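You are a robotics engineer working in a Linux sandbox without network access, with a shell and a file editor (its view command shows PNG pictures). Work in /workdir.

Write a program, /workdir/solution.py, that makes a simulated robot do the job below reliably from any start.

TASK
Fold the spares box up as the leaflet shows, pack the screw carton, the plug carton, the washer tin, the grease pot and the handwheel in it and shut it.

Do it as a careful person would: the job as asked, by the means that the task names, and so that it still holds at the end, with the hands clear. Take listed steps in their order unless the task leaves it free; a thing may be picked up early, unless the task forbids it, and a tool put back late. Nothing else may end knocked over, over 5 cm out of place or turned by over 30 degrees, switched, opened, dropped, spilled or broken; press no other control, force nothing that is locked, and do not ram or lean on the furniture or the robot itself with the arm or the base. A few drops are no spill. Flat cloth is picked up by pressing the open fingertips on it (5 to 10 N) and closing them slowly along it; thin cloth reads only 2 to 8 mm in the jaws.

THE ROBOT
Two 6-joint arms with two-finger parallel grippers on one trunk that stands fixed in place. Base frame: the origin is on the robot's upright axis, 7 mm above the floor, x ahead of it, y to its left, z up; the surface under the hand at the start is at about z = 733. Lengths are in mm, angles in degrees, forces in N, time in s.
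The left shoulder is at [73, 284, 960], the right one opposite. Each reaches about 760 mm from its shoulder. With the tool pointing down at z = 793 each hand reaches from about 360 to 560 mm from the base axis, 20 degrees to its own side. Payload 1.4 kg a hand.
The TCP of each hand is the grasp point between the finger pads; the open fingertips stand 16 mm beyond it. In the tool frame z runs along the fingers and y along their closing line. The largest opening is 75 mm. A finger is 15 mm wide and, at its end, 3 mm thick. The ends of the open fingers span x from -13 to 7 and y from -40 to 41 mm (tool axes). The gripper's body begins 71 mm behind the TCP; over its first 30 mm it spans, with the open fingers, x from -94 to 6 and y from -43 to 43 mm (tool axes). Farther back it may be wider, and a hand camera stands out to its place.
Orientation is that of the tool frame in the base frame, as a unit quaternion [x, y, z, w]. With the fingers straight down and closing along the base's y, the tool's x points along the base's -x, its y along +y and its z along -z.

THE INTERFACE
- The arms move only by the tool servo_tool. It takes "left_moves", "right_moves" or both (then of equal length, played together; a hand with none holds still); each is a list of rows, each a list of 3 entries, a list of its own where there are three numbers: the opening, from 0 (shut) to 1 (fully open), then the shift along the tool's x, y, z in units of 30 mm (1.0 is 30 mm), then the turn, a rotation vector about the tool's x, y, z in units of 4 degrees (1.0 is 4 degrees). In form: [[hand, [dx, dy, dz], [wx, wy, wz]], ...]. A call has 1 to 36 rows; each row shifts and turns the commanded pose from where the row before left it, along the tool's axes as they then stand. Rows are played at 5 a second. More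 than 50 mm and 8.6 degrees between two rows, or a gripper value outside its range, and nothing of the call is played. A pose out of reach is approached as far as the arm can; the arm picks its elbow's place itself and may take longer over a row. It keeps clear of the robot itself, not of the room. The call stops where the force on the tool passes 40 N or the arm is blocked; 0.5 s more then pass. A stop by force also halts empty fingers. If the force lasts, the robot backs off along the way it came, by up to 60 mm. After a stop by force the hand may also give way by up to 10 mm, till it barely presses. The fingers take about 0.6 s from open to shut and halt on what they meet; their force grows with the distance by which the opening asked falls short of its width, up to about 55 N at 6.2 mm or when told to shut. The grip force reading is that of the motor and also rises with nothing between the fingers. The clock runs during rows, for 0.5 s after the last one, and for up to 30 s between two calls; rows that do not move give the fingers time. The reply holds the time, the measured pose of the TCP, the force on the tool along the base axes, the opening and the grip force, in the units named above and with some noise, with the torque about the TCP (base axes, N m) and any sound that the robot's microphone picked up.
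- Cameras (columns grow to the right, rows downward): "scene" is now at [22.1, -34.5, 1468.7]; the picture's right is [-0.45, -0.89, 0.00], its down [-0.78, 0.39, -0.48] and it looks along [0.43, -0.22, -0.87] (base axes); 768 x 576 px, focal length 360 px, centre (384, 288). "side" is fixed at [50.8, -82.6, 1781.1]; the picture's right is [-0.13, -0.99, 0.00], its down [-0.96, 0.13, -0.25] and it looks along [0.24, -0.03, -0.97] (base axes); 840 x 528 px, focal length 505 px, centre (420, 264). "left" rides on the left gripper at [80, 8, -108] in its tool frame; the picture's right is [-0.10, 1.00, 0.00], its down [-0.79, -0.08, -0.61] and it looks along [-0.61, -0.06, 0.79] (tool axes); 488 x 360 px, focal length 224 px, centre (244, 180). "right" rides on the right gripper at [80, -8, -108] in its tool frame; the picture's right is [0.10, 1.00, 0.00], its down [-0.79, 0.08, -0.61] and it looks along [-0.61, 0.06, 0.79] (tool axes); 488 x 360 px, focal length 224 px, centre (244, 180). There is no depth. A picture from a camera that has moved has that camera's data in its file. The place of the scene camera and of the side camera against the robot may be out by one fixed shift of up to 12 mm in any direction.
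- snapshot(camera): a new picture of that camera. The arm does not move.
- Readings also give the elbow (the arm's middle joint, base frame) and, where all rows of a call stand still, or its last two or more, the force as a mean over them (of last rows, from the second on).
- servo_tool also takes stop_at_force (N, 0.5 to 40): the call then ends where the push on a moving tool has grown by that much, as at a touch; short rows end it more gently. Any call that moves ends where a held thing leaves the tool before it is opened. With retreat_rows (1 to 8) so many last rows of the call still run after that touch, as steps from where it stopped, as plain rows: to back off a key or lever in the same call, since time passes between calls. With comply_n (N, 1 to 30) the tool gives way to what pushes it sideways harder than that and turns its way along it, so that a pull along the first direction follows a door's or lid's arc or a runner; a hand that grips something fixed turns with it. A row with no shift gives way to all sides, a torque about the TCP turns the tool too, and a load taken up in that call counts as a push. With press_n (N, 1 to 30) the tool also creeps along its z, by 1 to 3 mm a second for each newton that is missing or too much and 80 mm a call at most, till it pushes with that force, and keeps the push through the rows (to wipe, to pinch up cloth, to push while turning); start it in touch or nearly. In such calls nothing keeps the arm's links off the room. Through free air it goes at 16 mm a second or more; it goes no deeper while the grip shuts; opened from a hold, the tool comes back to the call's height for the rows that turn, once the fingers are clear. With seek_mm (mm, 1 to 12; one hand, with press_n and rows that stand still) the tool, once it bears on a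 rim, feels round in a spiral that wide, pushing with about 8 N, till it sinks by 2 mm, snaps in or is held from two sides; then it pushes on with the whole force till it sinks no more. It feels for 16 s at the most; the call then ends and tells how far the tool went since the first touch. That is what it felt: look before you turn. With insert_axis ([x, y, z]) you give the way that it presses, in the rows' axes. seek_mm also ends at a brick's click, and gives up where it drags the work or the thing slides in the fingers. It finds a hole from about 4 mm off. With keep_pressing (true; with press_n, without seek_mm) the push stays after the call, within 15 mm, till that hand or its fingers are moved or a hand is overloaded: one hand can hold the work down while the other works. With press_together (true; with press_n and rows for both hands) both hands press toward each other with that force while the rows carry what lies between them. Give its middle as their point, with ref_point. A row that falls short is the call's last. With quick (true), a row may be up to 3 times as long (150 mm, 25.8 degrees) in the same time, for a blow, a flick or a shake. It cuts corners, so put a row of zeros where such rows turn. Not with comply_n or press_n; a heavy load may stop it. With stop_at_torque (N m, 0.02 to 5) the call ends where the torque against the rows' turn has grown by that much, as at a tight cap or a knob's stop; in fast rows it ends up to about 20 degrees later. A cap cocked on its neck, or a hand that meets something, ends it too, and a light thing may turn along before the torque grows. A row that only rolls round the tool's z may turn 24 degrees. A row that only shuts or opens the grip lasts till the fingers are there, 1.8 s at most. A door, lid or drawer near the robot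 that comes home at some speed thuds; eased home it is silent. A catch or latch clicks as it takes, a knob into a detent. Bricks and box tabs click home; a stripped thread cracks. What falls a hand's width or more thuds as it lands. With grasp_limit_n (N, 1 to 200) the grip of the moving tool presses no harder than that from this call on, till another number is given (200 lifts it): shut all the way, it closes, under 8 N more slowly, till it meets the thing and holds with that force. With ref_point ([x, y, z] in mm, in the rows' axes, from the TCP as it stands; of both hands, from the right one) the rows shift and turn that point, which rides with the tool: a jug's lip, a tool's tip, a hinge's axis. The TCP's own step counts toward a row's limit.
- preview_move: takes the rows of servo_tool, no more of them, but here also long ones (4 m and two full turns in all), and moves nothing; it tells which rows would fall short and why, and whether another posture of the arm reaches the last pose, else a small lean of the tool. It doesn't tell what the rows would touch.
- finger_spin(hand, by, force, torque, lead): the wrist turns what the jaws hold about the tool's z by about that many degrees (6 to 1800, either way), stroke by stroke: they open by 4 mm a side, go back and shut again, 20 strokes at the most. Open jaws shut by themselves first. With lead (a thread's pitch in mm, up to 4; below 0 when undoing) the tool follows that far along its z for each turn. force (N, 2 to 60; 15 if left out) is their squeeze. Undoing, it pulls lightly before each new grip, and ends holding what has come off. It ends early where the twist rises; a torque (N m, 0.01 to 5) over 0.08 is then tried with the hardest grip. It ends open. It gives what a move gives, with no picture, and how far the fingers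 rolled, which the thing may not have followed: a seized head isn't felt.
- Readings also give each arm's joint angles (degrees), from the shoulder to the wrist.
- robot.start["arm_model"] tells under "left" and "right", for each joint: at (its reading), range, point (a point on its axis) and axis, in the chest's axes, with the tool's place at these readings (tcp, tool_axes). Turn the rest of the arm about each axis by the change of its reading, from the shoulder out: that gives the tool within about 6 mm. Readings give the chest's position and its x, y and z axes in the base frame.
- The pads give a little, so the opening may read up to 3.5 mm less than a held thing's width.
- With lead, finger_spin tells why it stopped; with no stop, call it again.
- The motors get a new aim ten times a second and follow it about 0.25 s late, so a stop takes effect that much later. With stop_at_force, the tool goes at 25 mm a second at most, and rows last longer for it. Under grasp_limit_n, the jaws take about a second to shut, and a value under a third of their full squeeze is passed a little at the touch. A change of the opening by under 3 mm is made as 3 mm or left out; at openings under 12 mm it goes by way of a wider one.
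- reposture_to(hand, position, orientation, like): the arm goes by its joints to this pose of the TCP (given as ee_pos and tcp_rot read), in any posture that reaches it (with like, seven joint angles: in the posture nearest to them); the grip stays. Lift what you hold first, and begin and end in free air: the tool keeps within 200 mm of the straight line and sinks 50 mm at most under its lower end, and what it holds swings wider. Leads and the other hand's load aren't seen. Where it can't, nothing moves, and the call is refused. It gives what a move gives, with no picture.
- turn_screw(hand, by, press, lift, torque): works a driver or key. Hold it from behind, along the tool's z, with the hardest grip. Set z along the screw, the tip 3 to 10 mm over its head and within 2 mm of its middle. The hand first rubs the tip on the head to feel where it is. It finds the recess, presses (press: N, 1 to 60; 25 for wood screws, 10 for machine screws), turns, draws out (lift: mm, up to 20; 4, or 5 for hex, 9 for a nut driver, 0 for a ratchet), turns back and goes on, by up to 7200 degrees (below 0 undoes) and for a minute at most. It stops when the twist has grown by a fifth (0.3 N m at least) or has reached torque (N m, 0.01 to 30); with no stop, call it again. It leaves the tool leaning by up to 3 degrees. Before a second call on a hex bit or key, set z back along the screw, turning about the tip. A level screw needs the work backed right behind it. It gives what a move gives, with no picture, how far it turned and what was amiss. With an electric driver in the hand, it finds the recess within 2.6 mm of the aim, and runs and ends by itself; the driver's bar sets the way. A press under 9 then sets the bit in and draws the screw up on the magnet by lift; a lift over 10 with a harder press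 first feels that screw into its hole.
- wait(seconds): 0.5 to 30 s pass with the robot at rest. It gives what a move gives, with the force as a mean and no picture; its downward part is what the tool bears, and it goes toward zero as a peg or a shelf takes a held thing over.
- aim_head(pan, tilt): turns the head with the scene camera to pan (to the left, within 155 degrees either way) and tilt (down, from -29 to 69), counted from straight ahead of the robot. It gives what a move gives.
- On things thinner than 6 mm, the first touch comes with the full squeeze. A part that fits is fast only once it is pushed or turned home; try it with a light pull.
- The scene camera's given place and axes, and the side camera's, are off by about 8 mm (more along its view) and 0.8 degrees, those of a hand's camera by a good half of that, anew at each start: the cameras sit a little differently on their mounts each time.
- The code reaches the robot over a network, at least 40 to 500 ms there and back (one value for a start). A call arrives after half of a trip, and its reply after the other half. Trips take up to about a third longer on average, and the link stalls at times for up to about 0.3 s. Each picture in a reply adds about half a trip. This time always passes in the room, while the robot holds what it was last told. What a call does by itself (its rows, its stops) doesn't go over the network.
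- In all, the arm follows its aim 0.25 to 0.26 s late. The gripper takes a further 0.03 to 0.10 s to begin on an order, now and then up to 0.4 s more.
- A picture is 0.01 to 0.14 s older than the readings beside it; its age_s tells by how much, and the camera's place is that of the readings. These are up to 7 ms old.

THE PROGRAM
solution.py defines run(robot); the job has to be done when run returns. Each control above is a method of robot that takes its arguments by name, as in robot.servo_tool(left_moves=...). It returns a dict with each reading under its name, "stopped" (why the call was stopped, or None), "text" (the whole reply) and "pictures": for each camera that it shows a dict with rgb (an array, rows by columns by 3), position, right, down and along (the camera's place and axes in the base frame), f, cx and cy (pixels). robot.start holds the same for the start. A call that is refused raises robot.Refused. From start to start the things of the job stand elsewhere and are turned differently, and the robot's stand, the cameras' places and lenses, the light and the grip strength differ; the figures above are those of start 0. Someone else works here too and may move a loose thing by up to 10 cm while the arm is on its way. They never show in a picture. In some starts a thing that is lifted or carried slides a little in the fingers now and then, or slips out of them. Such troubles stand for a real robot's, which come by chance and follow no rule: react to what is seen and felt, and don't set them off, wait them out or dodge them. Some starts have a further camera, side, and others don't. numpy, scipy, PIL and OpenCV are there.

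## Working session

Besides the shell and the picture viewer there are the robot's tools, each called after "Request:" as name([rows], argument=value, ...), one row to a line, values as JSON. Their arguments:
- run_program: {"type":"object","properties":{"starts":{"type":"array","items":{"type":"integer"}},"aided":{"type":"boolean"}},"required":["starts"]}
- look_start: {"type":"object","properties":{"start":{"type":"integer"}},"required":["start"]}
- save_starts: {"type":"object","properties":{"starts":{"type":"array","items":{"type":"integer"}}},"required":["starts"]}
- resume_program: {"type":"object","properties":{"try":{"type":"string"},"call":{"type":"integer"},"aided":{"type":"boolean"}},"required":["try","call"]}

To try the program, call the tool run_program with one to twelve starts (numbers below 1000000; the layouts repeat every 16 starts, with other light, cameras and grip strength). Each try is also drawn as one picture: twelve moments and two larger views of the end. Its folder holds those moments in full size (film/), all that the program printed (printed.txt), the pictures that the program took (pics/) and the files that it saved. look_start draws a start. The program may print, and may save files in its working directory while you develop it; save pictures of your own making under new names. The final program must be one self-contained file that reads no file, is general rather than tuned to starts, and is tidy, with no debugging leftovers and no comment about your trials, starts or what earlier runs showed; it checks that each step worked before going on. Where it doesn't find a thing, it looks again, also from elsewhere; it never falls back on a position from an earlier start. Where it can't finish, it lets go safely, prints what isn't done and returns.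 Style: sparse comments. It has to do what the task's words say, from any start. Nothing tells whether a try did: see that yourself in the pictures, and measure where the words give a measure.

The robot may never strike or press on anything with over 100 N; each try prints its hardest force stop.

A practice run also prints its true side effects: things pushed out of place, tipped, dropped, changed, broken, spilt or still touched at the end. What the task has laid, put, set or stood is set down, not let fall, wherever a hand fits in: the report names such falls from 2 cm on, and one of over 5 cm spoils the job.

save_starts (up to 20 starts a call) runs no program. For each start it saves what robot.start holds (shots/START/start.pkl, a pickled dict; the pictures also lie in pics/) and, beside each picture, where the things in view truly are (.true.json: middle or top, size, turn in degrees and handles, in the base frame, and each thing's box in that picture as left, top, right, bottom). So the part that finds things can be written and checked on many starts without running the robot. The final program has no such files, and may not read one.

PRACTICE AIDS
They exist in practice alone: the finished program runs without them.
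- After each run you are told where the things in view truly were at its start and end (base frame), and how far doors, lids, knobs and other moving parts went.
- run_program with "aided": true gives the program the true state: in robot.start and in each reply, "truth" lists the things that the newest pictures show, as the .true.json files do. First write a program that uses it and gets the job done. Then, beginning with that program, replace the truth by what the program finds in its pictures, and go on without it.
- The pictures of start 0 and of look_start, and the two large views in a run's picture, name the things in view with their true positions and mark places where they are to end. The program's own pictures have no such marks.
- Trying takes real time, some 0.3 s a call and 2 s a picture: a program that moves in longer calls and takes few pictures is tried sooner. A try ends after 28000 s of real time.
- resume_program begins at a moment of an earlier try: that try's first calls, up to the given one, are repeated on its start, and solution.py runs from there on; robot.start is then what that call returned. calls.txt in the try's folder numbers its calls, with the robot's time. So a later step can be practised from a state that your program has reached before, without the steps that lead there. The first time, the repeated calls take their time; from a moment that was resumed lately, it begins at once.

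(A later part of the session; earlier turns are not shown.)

```bash
cd /workdir; cat src/g_pack.py src/h_lid.py src/i_run.py src/x_practice.py; cat dev/rep.py dev/dry.py dev/dall.sh
```

```text
# ---------------------------------------------------------------- packing

SLOTS = {"screw carton": (-44, -28), "plug carton": (46, -28), "washer tin": (-56, 42), "grease pot": (3, 50), "handwheel": (62, 44)}


def grasps(rig, name, pitches, skews, rolls=(0,), shifts=(0,)):
    """The ways to set the open fingers round a spare, each with the yaw and the width that it then has in them."""
    spare, options = rig.spares[name], []
    ways = product(range(0, 360, 15), (0,), (0,)) if spare.round else product(range(0, 360, 90), skews, shifts)
    for (side, skew, shift), pitch, roll in product(ways, pitches, rolls):
        length, width = np.roll(spare.size[:2], side // 90)
        width, height = spare.hub or (width, 0)
        R, steep = rot(Z, spare.yaw + side + skew) @ rot(X, roll) @ DOWN @ rot(Y, -pitch), max(pitch - 31, 0)
        fits = min(width + abs(skew) * 0.6, np.hypot(length, width)) < 68 and width * abs(R[2, 1]) < 9
        if fits and abs(shift) <= max(length / 2 - 10 - abs(skew) * width / 100, 0):
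            p = spare.foot + shift * heading(spare.yaw + side) + max(height + abs(R[2, 1]) * width / 2, 3 * (pitch - 52)) * Z
            down = Step(p, R, min(1.35 * width + 11 + abs(skew) / 2, OPEN), lowest(R), speed=45)
            over = down.but(p=p + 60 * Z - R[:, 2] * (16 + steep * np.array([6, 6, 1])), R=R @ rot(Y, steep))
            cost = (pitch / 18) ** 2 + (roll / 5) ** 2 + (abs(skew) + abs(shift)) / 2 + width / 3
            options += [Option(hand, [over, down], cost, (spare.yaw + skew, width)) for hand in HANDS]
    return rig.rate(options, ("bench", "walls", "base", name))


def transfers(rig, name, goals):
    """The ways to lift a spare to one of these places, the best first."""
    spare, options = rig.spares[name], []
    for grasp, goal, turn in product(grasps(rig, name, (-12, 0, 12, 22, 31), (-12, 0, 12))[:60], goals, range(90, 450, 30 if spare.round or len(goals) > 1 else 180)):
        (over, down), (yaw, width) = grasp.steps, grasp.way
        there = down.shifted(goal - spare.foot, R=rot(Z, rig.box.yaw + turn - yaw) @ down.R, width=width + 14)
        options.append(Option(grasp.hand, [over, there.shifted(72 * Z), there], -grasp.merit, down))
    return [option for option in rig.rate(options, ("bench", "base", name)) if option.merit > -60]


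def stretch(p):
    return np.hypot(p[..., 0] - 60, np.abs(p[..., 1]) - 300)


def draws(rig, name):
    """The ways to slide a spare nearer to the robot and away from what is round it, the best first."""
    spare = rig.spares[name]
    things = rig.walls + rig.box.blocks(["base"]) + [other.block() for other in rig.spares.values() if other is not spare]
    goals = np.array([spare.foot + far * heading(way) for far in (40, 80, 120) for way in range(0, 360, 15)])
    gaps = block_gaps(np.linspace(spare.foot, goals, 9) + 10 * Z, spare.size[0] / 2, things)
    clear = (gaps.min(0) >= np.minimum(gaps[0], 12)) & (rig.inland(goals) > 70)
    costs = np.maximum(stretch(goals), 450) / 4 - block_gaps(goals, 90, rig.walls) / 4 - np.minimum(gaps[-1], 40) / 2
    options, pinches = [], grasps(rig, name, (0, 20, 32, 41, 47, 52, 56), range(-48, 49, 12), (-22, -11, 0, 11, 22), (-16, -8, 0, 8, 16))
    for grasp, k in product(pinches[:30], np.flatnonzero(clear)):
        over, down = grasp.steps
        there = down.but(p=down.p + goals[k] - spare.foot)
        options.append(Option(grasp.hand, [over, there.but(p=there.p + 60 * Z), there], costs[k] - grasp.merit, down))
    return rig.rate(options, ("bench", "walls", "base", name))


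def shift(rig, name, plan, lifted):
    """Returns whether the spare stayed in the fingers all the way."""
    arm, spare, (over, above, there), down = rig.arms[plan.hand], rig.spares[name], plan.steps, plan.way
    rig.move(arm.name, [down])
    down = down.but(push=np.clip(0.15 * (down.p - arm.reached(down)), -2, 2) - 2 * Z)
    rig.move(arm.name, [down, down.but(width=0, hold=7)], 30 if spare.hub else 14)
    for step in [over, above.but(speed=110)] * lifted + [there.but(push=-1.5 * Z * lifted, hold=1)]:
        if arm.opening < 10:
            break
        rig.move(arm.name, [step.but(width=0)])
    held, (p, R) = arm.opening > 10, arm.pose(arm.aim, down.at)
    rig.move(arm.name, [there.but(p=p, R=R, hold=4), there.but(p=p + max(above.p[2] - p[2], 0) * Z, R=R)])
    spare.foot = spare.foot + held * (there.p - down.p)
    return held


def deliver(rig, name, goals):
    """Gets a spare to one of these places, sliding it nearer first if it can't be lifted from where it is."""
    eyes, spare, seen_by = rig.eyes, rig.spares[name], None
    for _ in range(24):
        lifts, before = transfers(rig, name, goals), spare.foot
        plan = max(lifts or draws(rig, name), key=lambda option: option.merit + 12 * (option.hand == seen_by), default=None)
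        if not plan:
            break
        rig.park(OTHER[plan.hand])
        rig.travel(plan.hand, plan.steps[0])
        if not seen_by:
            if not eyes.spot(name, eyes.glance(plan.hand), 260):
                log('unseen')
                eyes.search(name)
            elif np.linalg.norm(spare.foot - before) < 25:
                seen_by = plan.hand
            log(f'look{plan.hand[0]}', round(np.linalg.norm(spare.foot - before)))
            continue
        seen_by, held = None, shift(rig, name, plan, bool(lifts))
        if not (held and eyes.spot(name, eyes.glance(plan.hand), 60)):
            log('unseen')
            eyes.search(name)
        log('held' if held else 'LOST', 'lift' if lifts else 'draw', np.linalg.norm(goals - spare.foot, axis=1).min().round())
        if np.linalg.norm(goals - spare.foot, axis=1).min() < 16:
            return
    raise Failed(f"the {name} could not be moved")


def clear_way(rig, goal):
    """Sets the spares aside that would be in the way of the box."""
    poses = np.linspace([*rig.box.centre, rig.box.yaw], [*goal.centre, goal.yaw], 11)[1:]
    spots = np.array([(x, y, goal.centre[2]) for x, y in product(range(250, 650, 15), range(-520, 150, 15))])
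    spots = spots[(rig.inland(spots) > 50) & (stretch(spots) < 570)]
    for name, spare in rig.spares.items():
        if leeway(rig.box, poses, spare.foot).min() < spare.radius + 8:
            others = [other.block() for other in rig.spares.values() if other is not spare]
            gaps = [leeway(rig.box, poses[:, None], spots).min(0) - spare.radius, block_gaps(spots, spare.radius, others), block_gaps(spots, 70, rig.walls)]
            log('aside', name)
            deliver(rig, name, spots[np.argsort(np.abs(stretch(spots) - 400) / 20 - np.min(gaps, 0))[:30:3]])


def stow(rig):
    """From now on the spares go where the box goes."""
    box = rig.box
    rig.packed = [((middle - box.centre) @ box.axes, box.axes.T @ axes, half) for middle, axes, half in map(Spare.block, rig.spares.values())]
    rig.spares.clear()


def pack_all(rig):
    def ways(box):
        turns = [box.axes @ leaning(yaw) @ rot(Y, -pitch) for yaw, pitch in product((0, 90, 180, 270), (0, 15))]
        return [([Option(hand, [Step(box.at(*slot, 40), R, 0) for slot in SLOTS.values()]) for R in turns], ALL_CARD)]

    hand = HANDS[int(sum(spare.foot[1] for spare in rig.spares.values()) < 0)]
    log_start(rig, 'pack')
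    arrange(rig, ways)
    for _ in range(10):
        outside = [name for name, spare in rig.spares.items() if not rig.box.holds(spare.foot)]
        if not outside:
            return stow(rig)
        name = min(outside, key=lambda name: stretch(rig.spares[name].foot))
        log('|', name)
        try:
            deliver(rig, name, [rig.box.at(*SLOTS[name], CARD)])
        except Failed as failure:
            log('FAILED', failure)
            rig.let_go()
            rig.eyes.search(name)
    raise Failed("not packed: " + ", ".join(outside))


# ---------------------------------------------------------------- the lid

FREE_SPOTS = [(0, -35), (-15, -45), (15, -45), (-60, 5), (60, 5), (-55, -40), (55, -40)]


def swung(box, angle):
    """The box with its lid so far from flat. The lid's own crease only gives once the back wall stands."""
    wall = min(angle - max(0.12 * angle, box.angles["lid"]), 88)
    return box.folded({"back wall": wall, "lid": angle - wall})


def swing(box):
    return box.angles["back wall"] + box.angles["lid"]


def lid_sweeps(box):
    return [swung(box, angle).angles for angle in (8, 16, 24, 34, 50, 70, 90) if angle > swing(box)]


def hoist_lid(rig, name):
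    """Lifts the lid by its flap till the back wall's crease has given, and lowers it to where it rests."""
    def steps(way, angles=(12, 25, 40, 55, 72, 55, 40, 20)):
        first, *rest = (pinch(swung(rig.box, angle), "lid flap", way, 84 - angle).but(speed=50) for angle in (swing(rig.box), *angles))
        a, b = pinch(rig.box, "lid flap", way).but(R=first.R, width=44), rest[-1].but(width=36, hold=3)
        return [a.shifted(55 * Z), a, first.but(hold=6), *rest, b, b.shifted(55 * Z, hold=0)]

    def ways(box):
        return [each_way(lambda way: steps(way, (40, 72, 20)), (-40, 0, 40))], (*presses(box, FREE_SPOTS, 14), swung(box, 72).angles)

    with working(rig, ways, lid_sweeps(rig.box)) as (hand, way):
        rig.move(hand, steps(way), 25)
        rig.box = rig.box.folded({name: 20})


def push_steps(box, way, count):
    """Shut fingers come down behind the lid and push it on round its creases."""
    (x, R), steps = way, []
    for angle in np.linspace(swing(box), 122, count):
        o, M = swung(box, angle).pose("lid")
        p = o + M @ (x, 313, 0) - 30 * Z if angle < 90 else o + M @ (x, 283, 0)
        steps.append(Step(p + np.interp(angle, (100, 150), (7, 0)) * box.axes[:, 1], box.axes @ R, 0, lowest(R)))
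    behind = steps[0].shifted(22 * box.axes[:, 1])
    return [behind.shifted(100 * Z), behind, *steps]


def crease_lid(rig, name):
    def ways(box):
        options = []
        for x, yaw, pitch, roll in product((-50, 0, 50), range(0, 360, 30), (-20, 0), (-25, 0, 25)):
            R = rot(X, pitch) @ rot(Y, roll) @ leaning(yaw)
            if R[1, 0] < 0.1:
                options += [Option(hand, push_steps(box, (x, R), 3), abs(x) / 25 + abs(roll) / 10, (x, R)) for hand in HANDS]
        return [options], (*presses(box, FREE_SPOTS, 14), swung(box, 118).angles)

    with working(rig, ways, lid_sweeps(rig.box)) as (hand, way):
        steps = push_steps(rig.box, way, 9)
        rig.move(hand, steps + steps[-2:3:-1] + [steps[4].shifted(25 * rig.box.axes[:, 1])])
        rig.box = rig.box.folded({"back wall": 40, name: 10})


def shut_steps(box, way, count):
    """The rear fingertip brings the lid down till the front one can tuck the flap in, and then the rest of the way."""
    hinge, steps = Hinge(box, "back wall", way), []
    for angle in np.linspace(swing(box), 161, count):
        lid = swung(box, angle)
        p = Hinge(lid, "lid", way).point(lid.angles["lid"], np.interp(angle, (60, 100, 130), (173, 143, 135)))
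        steps.append(hinge.step(p - Z * np.interp(angle, (60, 100), (30, 0)), np.interp(angle, (110, 160), (0, 8)), OPEN))
    behind = steps[0].shifted(20 * box.axes[:, 1])
    return [behind.shifted(90 * Z), behind, *steps] + [
        hinge.step(box.at(-way[0], y, z), roll, OPEN, -1, speed=20)
        for y, z, roll in ((-95, 79, 8), (-85, 75, 8), (-75, 71, 8), (-76, 58, 5), (-90, 62, 0), (-100, 63, -10))]


def shut_lid(rig, name):
    work, _ = arrange(rig, lambda box: [(each_way(lambda way: shut_steps(box, way, 3), (-30, 0, 30)), ALL_CARD, {"back wall": 0, name: 0})], lid_sweeps(rig.box))
    hand = work.hand
    rig.park(OTHER[hand])
    approach(rig, work)
    steps = shut_steps(rig.box, work.way, 10)
    rig.move(hand, steps[:-6])
    save(rig, 'near')
    rig.guide(hand, steps[-6:], 3, (6, 6, 6))
    rig.move(hand, [steps[-1].but(push=-8 * Z, hold=3), steps[-1], steps[-1].shifted(120 * Z)])
    rig.box = rig.box.folded({"back wall": 90, name: 90})


# ---------------------------------------------------------------- the job

JOB = [
    *((fold, side, 80, turn_up) for side in SIDES),
    *((fold, f"{side} {end} ear", 80, turn_in) for end, side in product(("front", "back"), ("left", "right"))),
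    (fold, "wall top", 12, raise_front),
    (fold, "inner wall", 80, lock_front),
    (pack_all,),
    (fold, "lid flap", 58, turn_up),
    *((fold, wing, 85, turn_up) for wing in WINGS),
    (fold, "back wall", 10, hoist_lid),
    (fold, "lid", 4, crease_lid),
    (fold, "lid", 80, shut_lid),
]

np.set_printoptions(precision=1, suppress=True, linewidth=200)
import pickle, os, time, traceback
WATCH, DATA, T0 = (), [], time.time()


class Spy:
    """Passes calls on, keeps the truth and the numbers of the calls."""
    def __init__(s, robot): s.robot, s.start, s.Refused, s.n, s.T, s.fresh, s.last = robot, robot.start, robot.Refused, 0, {}, {}, None
    def __getattr__(s, name):
        def call(**k):
            s.n += 1; s.last = r = getattr(s.robot, name)(**k)
            if name == 'snapshot':
                for t in r.get('truth', []): k = t['name'].replace('spares box ', ''); s.T[k] = t; s.fresh[k] = s.n
            if r.get('stopped'): log(f'[{s.n} STOP {r["stopped"][:70]}]')
            for line in r['text'].split('\n'):
                if 'heard' in line.lower(): log(f'[{s.n}{line[6:60]}]')
            return r
        return call


LOG = open('log.txt', 'w') if os.path.basename(os.getcwd()) not in ('src', 'dev') else open('/tmp/log.txt', 'w')
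LOUD = False


def log(*a):
    print(*a, end=' ', file=LOG, flush=True)
    if LOUD: print(*a, end=' ')


def short(k): return ''.join(w[0] for w in k.split())


def save(rig, tag):
    eyes = rig.eyes
    S = dict(arms=rig.arms, box=rig.box, bench=rig.bench, walls=rig.walls), {k: (s.foot, s.yaw) for k, s in rig.spares.items()}, dict(tracker=eyes.tracker, casts=eyes.casts, mounts=eyes.mounts)
    def flat(o):
        if isinstance(o, dict): return {k: flat(v) for k, v in o.items()}
        if isinstance(o, (Arm, Box, Tracker, Build)): return {'__c': type(o).__name__, **flat(vars(o))}
        return o
    pickle.dump([flat(x) for x in S], open(f'{rig.robot.n}.pkl', 'wb')); log(f'<{tag}@{rig.robot.n}>')


def log_start(rig, name): log(f'\n{time.time() - T0:.0f}s'); save(rig, short(name))


def log_end(rig, name):
    T, b = rig.robot.T, rig.box; t = T.get('spares box')
    if t: log('=>', (b.centre - t['centre'])[:2].round(), round(b.yaw - t['yaw']), ' '.join(f"{short(k)}{T[k]['now']:.0f}/{a:.0f}" for k, a in b.angles.items() if k in T and (k == name or abs(T[k]['now'] - a) > 3.5 and rig.robot.fresh[k] > rig.robot.n - 12)))


def log_gauge(eyes, names, views, scanned):
    rig = eyes.rig; T = rig.robot.T
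    log('g', ','.join(f"{T[k]['now'] if k in T else np.nan:.0f}/{scanned.angles[k]:.0f}/{rig.box.angles[k]:.0f}" for k in names))
    pickle.dump((names, {k: t['now'] for k, t in T.items() if 'now' in t}, (rig.box.centre, rig.box.yaw, rig.box.angles), [(v.camera, v.picture, v.cast, vars(eyes.tracker.lens(v)), v.arms) for v in views]), open(f'g{rig.robot.n}.pkl', 'wb'))


def log_place(value, goal, promise): log(f'place {value:.0f}->{promise:.0f}', goal and f'{goal.centre[0]:.0f},{goal.centre[1]:.0f},{goal.yaw:.0f}')


def log_plan(rig, work, hold, value):
    log(f'plan{value:.0f}', work.hand[0], work.way if isinstance(work.way, tuple) and len(work.way) == 3 else '', '%.0f,%.0f' % tuple(((hold.steps[1].p - rig.box.centre) @ rig.box.axes)[:2]) if hold else '')


def peek(rig, *names, cams=('left', 'right', 'scene')):
    n = rig.robot.n
    for c in cams:
        rig.robot.snapshot(camera=c)
        if names and all(rig.robot.fresh.get(k, 0) > n for k in names): break
    return [rig.robot.T[k]['now'] if rig.robot.fresh.get(k, 0) > n else None for k in names]


def log_step(rig, hand, step, off):
    if WATCH: log('\n', peek(rig, *WATCH, cams=(hand, 'scene', OTHER[hand])), 'off', (off @ rig.box.axes).round(), 'P', (step.push @ rig.box.axes).round(), rig.robot.T['spares box']['centre'][:2])


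def begin(robot, state=None):
    if 't' not in robot.start: robot.start = robot.wait(seconds=0.5)
    rig = Rig(Spy(robot)); eyes = rig.eyes
    if state:
        def un(o):
            if not isinstance(o, dict): return o
            d = {k: un(v) for k, v in o.items()}
            if '__c' not in d: return d
            c = globals()[d.pop('__c')]
            if c is Box: return Box(d['centre'], d['yaw'], d['angles'])
            x = c.__new__(c); vars(x).update(d); return x
        import base64, zlib
        a, s, e = map(un, pickle.loads(zlib.decompress(base64.b85decode(state)))); vars(rig).update(a); vars(eyes).update(e)
        rig.robot.n = FIRST_CALL
        for k, sp in spares().items():
            if k in s: sp.foot, sp.yaw = s[k]; rig.spares[k] = sp
        if robot.start['t'] > 1:
            for h, a in rig.arms.items():
                q = a.q; a.read(robot.start)
                if np.abs(a.q - q).max() > 1:
                    print('RESYNC', h, a.q - q); a.rebase(); p, R = frames(h, a.q)[2:]
                    a.read(rig.robot.reposture_to(hand=h, position=list(p), orientation=list(Rot.from_matrix(R).as_quat())))
    return rig


def job(rig, a=0, b=None):
    for k, (f, *args) in list(enumerate(JOB))[a:b]:
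        log(f'#{k}'); f(rig, *args)
    log('\nEND'); save(rig, 'end')


def run(robot):
    rig = begin(robot, STATE)
    try:
        if not STATE: rig.eyes.survey()
        main(rig)
    except Exception as e:
        save(rig, 'err'); text = 'ERR', repr(e), [f'{f.name}:{f.lineno}' for f in traceback.extract_tb(e.__traceback__)][2:]
        log(*text); print(*text)
def rep(f,*pairs):
    s=open('/workdir/src/'+f).read()
    for a,b in zip(pairs[::2],pairs[1::2]):
        if isinstance(a,tuple):
            i=s.index(a[0]); j=s.index(a[1],i+1) if a[1] else len(s); s=s[:i]+b+s[j:]
        else:
            assert s.count(a)==1,(s.count(a),a); s=s.replace(a,b)
    open('/workdir/src/'+f,'w').write(s)
import P,sys
P.blind()
for n in sys.argv[1:]:
    rig=P.scene(int(n)); print(f'\n== {n} wall {rig.wall:.0f} yaw {rig.byaw:.0f}',rig.box.centre,end='')
    try: P.job(rig)
    except P.Failed as e: print('ERR',e)
    print('calls',rig.robot.n,'time',rig.robot.robot.rows/5)
cd /workdir/dev; export OMP_NUM_THREADS=1 OPENBLAS_NUM_THREADS=1
echo "$@" | tr ' ' '\n' | xargs -P2 -I{} sh -c 'python3 dry.py {} > /tmp/dry{}.txt 2>&1'
for n in "$@"; do sed -E 's/peak[0-9]+,-?[0-9]N //g; s/\([-0-9, ]+\) //g; s/slid . 0 0 //g; s/slid . 0 /hop/g; s/75.0 //g; s/#[0-9]+ //; s/^[0-9]+s //; s/place [-0-9inf]+->[-0-9]+ />/; s/plan(-[0-9]+) (.) +[-0-9,]* /\1\2 /g; s/FAILED the hands cannot get at the box//; s/(screw|plug|washer|grease) //g; s/\[.*\]//' /tmp/dry$n.txt | tr '\n' ' ' | cut -c1-520; echo; done
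```

```bash
cd /workdir; head -c 29000 src/d_see.py
```

```text
# ---------------------------------------------------------------- seeing

BENCH_HEIGHT = 740.0
MOUNTS = {"left": ((79.7, 8.1, -108.1), (-0.4974, -0.5472, 1.6015)), "right": ((80.7, -8.3, -107.3), (-0.5342, -0.4841, 1.4144))}
FINGER_OUTLINE = np.array([(9.8, 19, -48), (6, 7.5, -10.5), (6, 2.7, 16), (6, 0, 16), (-7, 0, 16), (-40, -0.3, -34)])


def rim_samples():
    """Points along the edges of each panel, the way out of the panel there, and whether that edge is a cut one."""
    rows = []
    for index, (_, _, _, flat) in enumerate(PANELS.values()):
        for a, b in zip(flat, np.roll(flat, -1, 0)):
            out = unit(np.cross(b - a, Z))
            out *= np.sign(out @ (a - flat.mean(0)))
            for point in np.linspace(a, b, 2 * int(np.linalg.norm(b - a) / 7) + 1)[1::2]:
                cut = all(cv2.pointPolygonTest(np.float32(other[3][:, :2]), tuple((point + out)[:2]), False) < 0 for other in PANELS.values())
                rows.append((index, point, out, cut))
    return [np.array(column) for column in zip(*rows)]


RIM_PANEL, RIM_POINT, RIM_OUT, RIM_CUT = rim_samples()
RIM_EDGE = np.cumsum(np.r_[0, (np.diff(RIM_PANEL) != 0) | (np.abs(np.diff(RIM_OUT, axis=0)).max(1) > 0.01)])


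def rim(box):
    """The rim's points in the room, with the ways out and the panels' normals."""
    shifts, turns = (np.array(part)[RIM_PANEL] for part in zip(*map(box.pose, PANELS)))
    return shifts + np.einsum("nij,nj->ni", turns, RIM_POINT), np.einsum("nij,nj->ni", turns, RIM_OUT), turns[..., 2]


class Lens:
    def __init__(self, place, axes, f, centre):
        self.place, self.axes, self.f, self.centre = place, axes, f, centre

    def pixels(self, points):
        seen = (points - self.place) @ self.axes
        return np.clip(seen[..., :2] * self.f / np.maximum(seen[..., 2:], 1.0), -2e4, 2e4) + self.centre

    def on_level(self, pixels, z):
        rays = (pixels - self.centre) / self.f @ self.axes.T[:2] + self.axes[:, 2]
        return self.place + rays * (z - self.place[2]) / np.minimum(rays[..., 2:], -0.05)

    def edges(self, points, alongs, outs):
        """The pixels of points on edges, and the edges' normals in the picture."""
        at = self.pixels(points)
        normals = unit(self.pixels(points + alongs) - at)[:, ::-1] * (-1, 1)
        return at, normals * np.sign(((self.pixels(points + outs) - at) * normals).sum(1))[:, None]


def sample(image, pixels):
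    return map_coordinates(image, [pixels[..., 1], pixels[..., 0]], np.float32, order=1)


def across(image, at, normals, offsets):
    return sample(image, at[:, None] + normals[:, None] * np.reshape(offsets, (-1, 1)))


class View:
    """A picture with its colours sorted. The green of the bench tells the camera's colour cast."""

    def __init__(self, camera, picture, cast=None):
        self.camera, self.picture = camera, picture
        self.q, self.mount, self.arms = None, None, []
        self.rgb = cv2.GaussianBlur(np.float32(picture["rgb"]), (0, 0), 0.8)
        r, g, b = np.moveaxis(self.rgb, 2, 0)
        warm, golden = (r - g) / (r + g + 8), (g - b) / (g + b + 8)
        bench = (warm < -0.025) & (golden > 0.02)
        if bench.sum() > (500 if cast is None else 5000):
            cast = np.median([warm[bench], golden[bench]], 1) - (-0.095, 0.04)
        self.cast = cast
        self.warm, self.golden = np.subtract([warm, golden], np.reshape((0.02, 0.06) if cast is None else cast, (2, 1, 1)))
        self.ruddy = r - g
        self.card = (np.abs(self.warm - 0.095) < 0.05) & (np.abs(self.golden - 0.135) < 0.08)
        self.green = (self.warm < -0.045) & (self.golden > -0.04)
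        level = np.median(np.r_[g[self.green | self.card], 90])
        self.pale = (np.abs(self.warm + 0.005) < 0.04) & (g > 1.05 * level)
        patches = cv2.connectedComponents(np.uint8(self.rgb.max(2) < 0.6 * level))[1]
        self.dark = ~np.isin(patches, [0, *patches[-1]])
        self.kind = np.float32(self.card) - (self.green | self.pale)
        self.light = np.log(r + 12)
        self.flutes = np.tanh(cv2.GaussianBlur(cv2.morphologyEx(self.light, cv2.MORPH_BLACKHAT, np.ones((7, 7))), (0, 0), 1) / 0.35)

    def lens(self, errors):
        """The errors are the camera's turn, that of its focal length in percent, and those of what carries it."""
        picture = self.picture
        if self.camera == "scene":
            place = picture["position"] + errors[4:]
            axes = turned(errors[:3]) @ Rot.from_matrix(np.transpose([picture[key] for key in ("right", "down", "along")])).as_matrix()
        else:
            p, R = Build(self.camera, errors[4:]).pose(self.q)
            place = p + R @ (MOUNTS[self.camera][0] + self.mount)
            axes = R @ turned(errors[:3]) @ Rot.from_rotvec(MOUNTS[self.camera][1]).as_matrix()
        return Lens(place, axes, picture["f"] * (1 + errors[3] / 100), np.array([picture["cx"], picture["cy"]]) - 0.5)

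    def cover(self, lens, box):
        mask = np.zeros(self.card.shape, np.uint8)
        for name in PANELS:
            cv2.fillPoly(mask, [np.int32(lens.pixels(box.outline(name)).round())], 1)
        return mask

    def misfit(self, lens, box):
        """The share of bare bench where the box should be."""
        inside = cv2.erode(self.cover(lens, box), np.ones((5, 5))) > 0
        return self.green[inside].sum() / ((self.green | self.card)[inside].sum() + 1)

    def past_arms(self, lens):
        clear = np.pad(np.ones(np.subtract(self.card.shape, 4), np.uint8), 2)
        for centres, radii in self.arms:
            for pixel, depth, radius in zip(lens.pixels(centres), (centres - lens.place) @ lens.axes[:, 2], radii):
                if depth > 1.5 * radius + 10:
                    cv2.circle(clear, tuple(map(int, pixel)), int(lens.f * (radius + 2) / depth), 0, -1)
        return clear

    def likeness(self, lens, clear, box, names):
        """How well the picture bears out the faces and edges of these panels, and the dark flutes in the cut ones."""
        points, outs, faces = rim(box)
        own = np.isin(RIM_PANEL, [list(PANELS).index(name) for name in names])
        own[own] = ~box.hides(lens.place, points[own] + outs[own])
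        points, outs, faces = points[own], outs[own], faces[own]
        alongs, sights = np.cross(outs, faces), unit(lens.place - points)
        facing, at = (outs * sights).sum(1) > 0, lens.pixels(points)
        weight = np.minimum(np.linalg.norm(lens.pixels(points + 7 * alongs) - at, axis=1), 7) * sample(clear, at)
        score = 2 * (weight * RIM_CUT[own] * facing) @ sample(self.flutes, at)
        for face in (faces, -faces):
            sides = across(self.light, *lens.edges(points + face * CARD / 2, alongs, np.cross(alongs, sights)), (-1, 1))
            steps = np.tanh((sides[:, 1] - sides[:, 0]) / 0.3) * (facing | ((face * sights).sum(1) > 0))
            score += np.abs(np.bincount(RIM_EDGE[own], weight * steps, 1)).sum()
        return score + 0.08 * self.kind[(self.cover(lens, box) & clear) > 0].sum()

    def skyline(self, lens, box):
        """Which of the rim's points lie on the box's outline, with their pixels and normals."""
        points, outs, faces = rim(box)
        alongs = np.cross(outs, faces)
        aside = np.cross(alongs, points - lens.place)
        aside *= np.sign((aside * outs).sum(1))[:, None]
        lift = np.sign((aside * faces).sum(1))[:, None] * CARD / 2
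        at, normals = lens.edges(points + lift * faces, alongs, unit(aside))
        free = across(self.cover(lens, box), at, normals, (2, 5, 8)).max(1) == 0
        free &= (at > 3).all(1) & (at < 2 * lens.centre - 3).all(1)
        return free, at[free], normals[free]

    def card_edges(self, at, normals, reach):
        """How far along each normal the card ends; nan where it doesn't."""
        offsets = np.arange(-reach - 3, reach + 3.1, 0.5)
        kind, ruddy = (across(image, at, normals, offsets) for image in (self.kind, self.ruddy))
        drop = ruddy[:, 4:-8] - ruddy[:, 8:-4]
        score = drop * (kind[:, :-12] > 0.5) * (kind[:, 12:] < -0.5) * (1 - 0.5 * np.abs(offsets[6:-6]) / reach)
        rows, k = np.arange(len(at)), score[:, 1:-1].argmax(1) + 1
        before, peak, after = drop[rows, k - 1], drop[rows, k], drop[rows, k + 1]
        found = (score[rows, k] > 3) & (peak >= np.maximum(before, after))
        return np.where(found, offsets[k + 6] + 0.25 * (before - after) / np.minimum(before - 2 * peak + after, -1e-6), np.nan)


def mount_error(view):
    """How far a hand's camera sits from its nominal place, from the outline of the open fingers."""
    corners = FINGER_OUTLINE + Y * OPEN / 2
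    points, alongs = [], []
    for side, (a, b, count) in product((1, -1), zip(corners, corners[1:], (12, 8, 3, 3, 12))):
        points += list(np.linspace(a, b, count + 2)[1:-1] * (1, side, 1))
        alongs += [unit(b - a) * (side, 1, side)] * count
    points, picture = np.array(points), view.picture
    place, turn = MOUNTS[view.camera]
    lens = Lens(place, Rot.from_rotvec(turn).as_matrix(), picture["f"], np.array([picture["cx"], picture["cy"]]) - 0.5)
    normals = unit(lens.pixels(points + alongs) - lens.pixels(points))[:, ::-1] * (-1, 1)
    slopes = np.gradient(view.rgb[..., :2].max(2))[::-1]

    def contrast(pixels):
        return sum(sample(slope, pixels) * normals[:, k] for k, slope in enumerate(slopes))

    shifts = np.array(list(product(np.arange(-16.5, 17, 1.5), repeat=3)))
    shift = shifts[np.tanh(contrast(lens.pixels(points - shifts[:, None])) / 4).mean(1).argmax()]
    for reach in (4, 2.5, 2):
        tried = lens.pixels(points - shift) + np.multiply.outer(np.arange(-reach, reach + 0.1, 0.25), normals)
        edges = tried[contrast(tried).argmax(0), np.arange(len(points))]
        shift = least_squares(lambda s: ((lens.pixels(points - s) - edges) * normals).sum(1), shift, loss="soft_l1", f_scale=0.4).x
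    return shift


class Tracker:
    """A Kalman filter over the box's place and angles and the errors of the cameras and arms."""

    PARTS = {"place": np.r_[0:4], "angles": np.r_[4:19], "scene": np.r_[19:26], "left": np.r_[26:50], "right": np.r_[50:74]}
    PLAY = np.array([0.1, 0.15, 0.2, 0.4, 0.3, 0.3])
    HAND = np.r_[0.5, 0.5, 0.5, 1, 0.6, 1.5, 1.5, 5, 1.5, 5, PLAY, 12, 6, 6, 0.8, 0.8, 2, 2, 2]

    def __init__(self):
        self.state = np.zeros(74)
        self.spread = np.diag(np.r_[0, 0, 8, 0, 0, np.full(14, 0.4), 0.6, 0.6, 0.6, 1, 6, 6, 8, self.HAND, self.HAND] ** 2)
        self.postures = dict.fromkeys(HANDS, 0.0)

    @staticmethod
    def box_of(state):
        return Box(state[:3], state[3], zip(PANELS, state[4:19]))

    @property
    def box(self):
        return self.box_of(self.state)

    @box.setter
    def box(self, box):
        self.state[:19] = [*box.centre, box.yaw, *box.angles.values()]

    def lens(self, view):
        return view.lens(self.state[self.PARTS[view.camera]])

    def build(self, hand):
        return Build(hand, self.state[self.PARTS[hand][4:]])

    def doubt(self, shift=0.0, turn=0.0, angles=()):
        more = np.r_[shift, shift, 0, turn, [dict(angles).get(name, 0) for name in PANELS]]
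        self.spread[:19, :19] += np.diag(more ** 2)

    def loosen(self, hand, q):
        """What is known of the joints' play fades as the arm moves."""
        kept = np.exp(-np.linalg.norm(q - self.postures[hand]) / 60)
        play = self.PARTS[hand][10:16]
        self.state[play] *= kept
        self.spread[play] *= kept
        self.spread[:, play] *= kept
        self.spread[play, play] += (1 - kept ** 2) * self.PLAY ** 2
        self.postures[hand] = q

    def update(self, view):
        """Fits the box's outline to a picture. Returns how many points of it agree."""
        def outline(state):
            return view.lens(state[self.PARTS[view.camera]]).pixels(rim(self.box_of(state))[0])

        if view.camera in HANDS:
            self.loosen(view.camera, view.q)
        state, first = self.state, outline(self.state)
        slopes = np.zeros((*first.shape, len(state)))
        for k in np.r_[0:19, self.PARTS[view.camera]]:
            slopes[..., k] = (outline(state + 0.05 * np.eye(len(state))[k]) - first) / 0.05
        for reach in (45, 30, 20, 13, 8, 5, 3, 2):
            lens, box = view.lens(state[self.PARTS[view.camera]]), self.box_of(state)
            free, at, normals = view.skyline(lens, box)
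            J = np.einsum("ni,nik->nk", normals, slopes[free])
            unsure = 3 * np.sqrt(np.einsum("nk,nk->n", J @ self.spread, J)) + 4
            if reach > 1.5 * unsure.max(initial=4):
                continue
            off = view.card_edges(at, normals, reach)
            misfit = off + J @ (state - self.state)
            found = np.abs(misfit) < 1.5 * unsure
            J, misfit, left = J[found], misfit[found], off[found]
            for _ in range(6):
                noise = (0.5 + reach / 8) ** 2 * (1 + (4 * left / reach) ** 2) ** (1 if reach > 5 else 2)
                gain = np.linalg.solve(J @ self.spread @ J.T + np.diag(noise), J @ self.spread).T
                left = misfit - J @ gain @ misfit
            state = self.state + gain @ misfit
        agreeing = int((np.abs(left) < 0.8).sum())
        if agreeing < max(10, 0.6 * len(left)):
            return 0
        self.state, self.spread = state, self.spread - gain @ J @ self.spread
        self.spread = (self.spread + self.spread.T) / 2
        return agreeing


class TopView:
    """A picture redrawn from above, as if all of it lay at one height."""

    def __init__(self, view, lens, middle, size, step, yaw=0.0):
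        ticks = np.arange(-size / 2, size / 2 + step / 2, step)
        self.view, self.step = view, step
        self.points = middle + ticks[:, None, None] * heading(yaw + 90) + ticks[:, None] * heading(yaw)
        self.pixels = np.float32(lens.pixels(self.points))

    def of(self, image):
        return cv2.remap(np.float32(image), self.pixels, None, cv2.INTER_LINEAR)

    def stencil(self, polygons, reach):
        n = int(reach / self.step)
        fine = np.zeros((8 * n + 4,) * 2, np.float32)
        for polygon in polygons:
            cv2.fillPoly(fine, [np.int32(polygon[:, :2] * 4 / self.step + 4 * n + 2)], 1)
        return cv2.resize(fine, (2 * n + 1,) * 2, interpolation=cv2.INTER_AREA)

    def best(self, scores):
        k = np.unravel_index(scores.argmax(), scores.shape)
        return scores[k], self.points[k]


def slid(image, stencil):
    return cv2.filter2D(image, -1, stencil, borderType=cv2.BORDER_CONSTANT)


def find_box(view, lens, box):
    """The likeliest places for a box that is folded like this one."""
    plan = TopView(view, lens, np.array([400, 0, box.centre[2]]), 1300, 4)
    card, other = plan.of(view.card), plan.of(view.kind < 0)
    found = []
    for yaw in range(-180, 180, 3):
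        outlines = (lens.pixels(box.moved(box.centre, yaw).outline(name)) for name in PANELS)
        shape = plan.stencil([lens.on_level(pixels, box.centre[2]) - box.centre for pixels in outlines], 440)
        border = cv2.dilate(shape, np.ones((9, 9))) - shape
        found.append((*plan.best(slid(card, shape - 2 * border) - 3 * slid(other, shape)), yaw))
    return [box.moved(centre, yaw) for _, centre, yaw in sorted(found, key=lambda each: -each[0])[:6]]


def find_room(view, lens, z):
    """The bench, and the walls and the leaflet that stand at it, as blocks."""
    plan = TopView(view, lens, np.array([300, 0, z]), 1600, 3)
    green = cv2.morphologyEx(np.uint8(plan.of(view.green & (view.rgb[..., 1] > 35)) > 0.5), cv2.MORPH_OPEN, np.ones((5, 5)))
    border = plan.points[green > cv2.erode(green, np.ones((3, 3)))]

    def bounds(yaw):
        points = border @ rot(Z, yaw)
        low, high = np.percentile(points, (1.5, 98.5), axis=0)
        return (np.minimum(np.abs(points - low), np.abs(points - high))[:, :2] < 4).sum(), low, high

    yaw = max(np.arange(-20, 70, 0.5), key=lambda yaw: bounds(yaw)[0])
    axes, (_, low, high) = rot(Z, yaw), bounds(yaw)
    along = np.arange(low[1] + 80, high[1], 3.0)
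    strip = np.stack(np.broadcast_arrays(high[0] - np.array([[95], [102], [109]]), along, z), -1) @ axes.T
    bare = np.cumsum(sample(np.float32(view.green) + 0.7 * (view.kind >= 0), lens.pixels(strip)).mean(0))
    edge = along[30 + np.argmax(2 * bare[30:-60] - bare[:-90] - bare[90:] - np.arange(len(bare) - 90) / 20)]
    return [block(0 * Z, axes, low - 40 * Z, high + 300 * Y)], [
        block(0 * Z, axes, (high[0], -2e3, 0), (2e3, 2e3, 2e3)), block(0 * Z, axes, (-500, low[1], 0), (2e3, -2e3, 2e3)),
        block(axes @ (high[0] - 121, edge, z), axes @ rot(Y, 22.2), 0 * Z, (50, 420, 319))]


class Spare:
    """A thing to be packed. It shows its colour between two depths below its top, and may have a mark in the middle.

    One with a hub, given by its width and the height of its foot, is held by that."""

    def __init__(self, size, depths, colour, mark=None, hub=None):
        self.size, self.depths, self.colour, self.mark, self.hub = np.array(size, float), depths, colour, mark, hub
        self.round = size[0] == size[1]
        self.radius = np.linalg.norm(self.outline(0)[0])
        self.foot, self.yaw = None, 0.0

    def block(self):
        half = self.size * (0.45 if self.round else 0.5)
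        return block(self.foot, rot(Z, self.yaw), half * (-1, -1, 0), (*half[:2], self.size[2]))

    def outline(self, yaw):
        if self.round:
            return np.array([heading(deg) for deg in range(0, 360, 20)]) * self.size[0] / 2
        return np.array([(-1, -1, 0), (1, -1, 0), (1, 1, 0), (-1, 1, 0)]) * self.size / 2 @ rot(Z, yaw).T

    def find(self, view, lens, near, size, walls=()):
        """Looks for it on a square round a point of what it stands on. Returns its foot and yaw, or None."""
        top = near + self.size[2] * Z
        for size, step, turn in ((size, 2, 15), (24, 1, 2)):
            plan = TopView(view, lens, top, size + 110, step)
            own = cv2.morphologyEx(plan.of(self.colour(view)), cv2.MORPH_CLOSE, np.ones((9 // step | 1,) * 2))
            weight = np.float32((np.abs(plan.points - top).max(2) < size / 2) & (block_gaps(plan.points, 10, walls) > 0))
            if self.mark:
                weight *= np.minimum(8 * cv2.blur(plan.of(self.mark(view)), (16 // step + 1,) * 2), 1)
            found = []
            for yaw in (0,) if self.round else range(0, 180, turn):
                rims = lens.on_level(lens.pixels(np.vstack([top + self.outline(yaw) - depth * Z for depth in self.depths])), top[2])
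                shape = plan.stencil([cv2.convexHull(np.float32(rims - top)[:, :2].copy())[:, 0]], 70)
                ring = cv2.dilate(shape, np.ones((12 // step + 1,) * 2)) - shape
                found.append((*plan.best(weight * slid(own, shape / shape.sum() - ring / ring.sum())), yaw))
            score, top, yaw = max(found, key=lambda each: each[0])
        return (top - self.size[2] * Z, yaw) if score > 0.45 else None


def spares():
    return {
        "screw carton": Spare((68, 44, 22), (0, 22), lambda view: view.golden < -0.1),
        "plug carton": Spare((54, 40, 22), (0, 22), lambda view: (view.golden > 0.3) & (view.warm < 0.25)),
        "washer tin": Spare((46, 46, 20), (0, 0), lambda view: view.pale),
        "grease pot": Spare((40, 40, 24), (0, 8), lambda view: view.warm > 0.25),
        "handwheel": Spare((46, 46, 24), (12, 24), lambda view: view.dark, lambda view: view.golden > 0.17, (22, 12)),
    }


class Eyes:
    """Keeps the rig's knowledge of the box, the spares and its own arms up to date."""

    def __init__(self, rig):
        self.rig, self.tracker = rig, Tracker()
        self.casts, self.mounts = {}, {hand: [] for hand in HANDS}

    def view(self, camera):
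        arms, reply = self.rig.arms, self.rig.robot.wait(seconds=0.5)
        view = View(camera, self.rig.robot.snapshot(camera=camera)["pictures"][camera], self.casts.get(camera))
        self.casts[camera] = view.cast
        for arm in arms.values():
            arm.read(reply)
            centres, radii = arm.build.balls(arm.q[None], arm.opening)
            view.arms.append((centres[0], radii))
        if camera in HANDS:
            mounts = self.mounts[camera]
            if len(mounts) < 7 and arms[camera].opening > OPEN - 1:
                mounts.append(mount_error(view))
            view.q, view.mount = arms[camera].posture(), np.median(mounts, 0)
        return view

    def fitted(self, views, box, *doubts):
        """What the tracker would make of these pictures, starting from this box, and how many points then agree."""
        tracker = deepcopy(self.tracker)
        tracker.box = box
        tracker.doubt(*doubts)
        return tracker, sum(map(tracker.update, views))

    def believe(self, tracker, agreeing):
        self.tracker, self.rig.box = tracker, tracker.box
        for hand, arm in self.rig.arms.items():
            arm.build = tracker.build(hand)
        return agreeing

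    def locate(self, view, box):
        fits = (self.fitted([view], each, 12, 2) for each in [box] + find_box(view, self.tracker.lens(view), box))
        return max(fits, key=lambda fit: fit[1])

    def track(self, hands=(), shift=3, turn=1):
        """Finds the box again, which has most likely moved no further than this. Returns how far it has."""
        box, views = self.rig.box, [self.view(camera) for camera in ("scene", *hands)]
        tracker, agreeing = self.fitted(views, box, shift, turn)
        if not agreeing or views[0].misfit(tracker.lens(views[0]), tracker.box) > 0.04:
            log('LOST', agreeing, round(views[0].misfit(tracker.lens(views[0]), tracker.box), 3))
            tracker, agreeing = self.fitted(views, self.locate(views[0], box)[0].box, 12, 3)
        if not agreeing:
            raise Failed("the box is not to be seen")
        self.believe(tracker, agreeing)
        return box.distance(tracker.box)

    def gauge(self, shapes, views=()):
        """Finds out which of these sets of angles the box has."""
        views, names = views or [self.view(camera) for camera in ("scene", *HANDS)], list(shapes[0])
        drift = dict.fromkeys(list(PANELS)[1:], 1)
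        tracker, agreeing = self.fitted(views, self.rig.box, 8, 3, {**drift, **dict.fromkeys(names, 20)})
        if agreeing < 40:
            log('GLOST', agreeing)
            tracker = self.fitted(views, self.locate(views[0], self.rig.box)[0].box, 8, 3, {**drift, **dict.fromkeys(names, 20)})[0]
        box, lenses, moving = tracker.box, [tracker.lens(view) for view in views], borne_by(names)
        clears = [view.past_arms(lens) for view, lens in zip(views, lenses)]

        @cache
        def score(angles):
            shape = box.folded(dict(zip(names, angles)))
            return sum(view.likeness(lens, clear, shape, moving) for view, lens, clear in zip(views, lenses, clears))

        best = [tuple(shape[name] for name in names) for shape in (*shapes, box.angles)]
        for step in (2, 1, 1):
            best = [near for angles in sorted(set(best), key=score)[-5:] for near in product(*((a - step, a, a + step) for a in angles))]
        box = self.rig.box.moved(box.centre, box.yaw).folded(dict(zip(names, max(best, key=score))))
        self.believe(*self.fitted(views, box, 8, 3, {**drift, **dict.fromkeys(names, 1.5)}))
        log_gauge(self, names, views, box)

    def inspect(self, shapes):
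        """Gauges with the arms out of the way, and then with each hand in turn."""
        rig = self.rig
        rig.park(*HANDS)
        views, target = [self.view("scene")], np.mean([rig.box.outline(name).mean(0) for name in shapes[0]], 0)
        for hand in HANDS:
            for option in self.lookouts([hand], [target])[:3]:
                with suppress(Failed):
                    rig.travel(hand, option.steps[0])
                    views.append(self.view(hand))
                    break
            rig.park(hand)
        self.gauge(shapes, views)

    def survey(self):
        rig, blank = self.rig, Box((400, 0, BENCH_HEIGHT), 0)
        for pan, tilt in ((-5, 62), (15, 66), (-25, 55)):
            rig.robot.aim_head(pan=pan, tilt=tilt)
            view = self.view("scene")
            rig.bench, rig.walls = find_room(view, self.tracker.lens(view), BENCH_HEIGHT)
            rig.park(*HANDS)
            tracker, agreeing = self.locate(self.view("scene"), blank)
            if agreeing > 60:
                break
        else:
            raise Failed("the flat box is not to be seen")
        self.believe(tracker, agreeing)
        self.look_round()
        for hand in HANDS:
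            self.calibrate(hand)
        self.look_round()
        for name in spares().keys() - rig.spares.keys():
            self.search(name)

    def look_round(self):
        rig, view = self.rig, self.view("scene")
        self.believe(*self.fitted([view], rig.box))
        rig.bench, rig.walls = find_room(view, self.tracker.lens(view), rig.box.centre[2])
        for name in spares():
            self.spot(name, view)

    def count_spares(self):
        if self.rig.spares:
            self.rig.park(*HANDS)
            view = self.glance("scene")
            for name in self.rig.spares:
                self.spot(name, view, 260)

    def glance(self, camera):
        view = self.view(camera)
        self.believe(*self.fitted([view], self.rig.box, 1, 0.4))
        return view

    def spot(self, name, view, size=None):
        """Looks for a spare on a square round its last place, or on all of the bench."""
        rig = self.rig
        spare, z = rig.spares.get(name) or spares()[name], rig.box.centre[2]
        found = spare.find(view, self.tracker.lens(view), spare.foot if size else np.array([480, -80, z]), size or 760, rig.walls)
        if found:
            (x, y, _), spare.yaw = found
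            spare.foot, rig.spares[name] = np.array([x, y, z + CARD * rig.box.holds(found[0])]), spare
        return bool(found)

    def search(self, name):
        rig = self.rig
        rig.park(*HANDS)
        if self.spot(name, self.glance("scene")):
            return
        for x, y in ((0, -300), (0, 0), (150, -450), (-100, -450), (180, -150), (-150, -150)):
            for option in self.lookouts(HANDS, [rig.box.at(x, y, 0)], 60)[:1]:
                with suppress(Failed):
                    rig.travel(option.hand, option.steps[0])
                    if self.spot(name, self.glance(option.hand)) or self.spot(name, self.glance("scene")):
                        return
        raise Failed(f"the {name} is not to be seen")

    def lookouts(self, hands, targets, count=150):
        """Free postures from which a hand's camera sees one of these points."""
        rng, options = np.random.default_rng(0), []
        for hand, target, _ in product(hands, targets, range(count)):
            R = leaning(*rng.uniform(0, (360, 360, 38)))
            sight = R @ (-0.45, 0, 0.89)
            if sight[2] < -0.65:
                options.append(Option(hand, [Step(target - sight * rng.uniform(230, 330), R, OPEN, np.array(MOUNTS[hand][0]))]))
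        return [option for option in self.rig.rate(options) if option.merit > -10 and self.rig.apart(option.hand, option.balls)[0] > 12]

    def calibrate(self, hand):
        rig, arm = self.rig, self.rig.arms[hand]
        targets = [rig.box.at(x, y, 0) for x, y in ((-90, -120), (90, -120), (100, 100), (0, -100))]
        steps = [option.steps[0] for option in self.lookouts([hand], targets)]
        goals = np.array([arm.joints(step.p - step.R @ step.at, step.R) for step in steps]).reshape(-1, 6)
        visited, good = [], 0
        while good < 6:
            if len(visited) >= min(len(goals), 14):
                raise Failed(f"the {hand} camera does not find the box")
            novelty = np.linalg.norm(goals[:, None] - visited, axis=2).min(1) if visited else -np.abs(goals - goals.mean(0)).sum(1)
            visited.append(goals[novelty.argmax()])
            with suppress(Failed):
                rig.go(hand, visited[-1], OPEN)
                good += self.believe(*self.fitted([self.view(hand)], rig.box)) > 25
        rig.park(hand)
        arm.doubt = 0.0
```

```bash
cd /workdir; tail -c +29001 src/d_see.py
```

```text
(no output)
```

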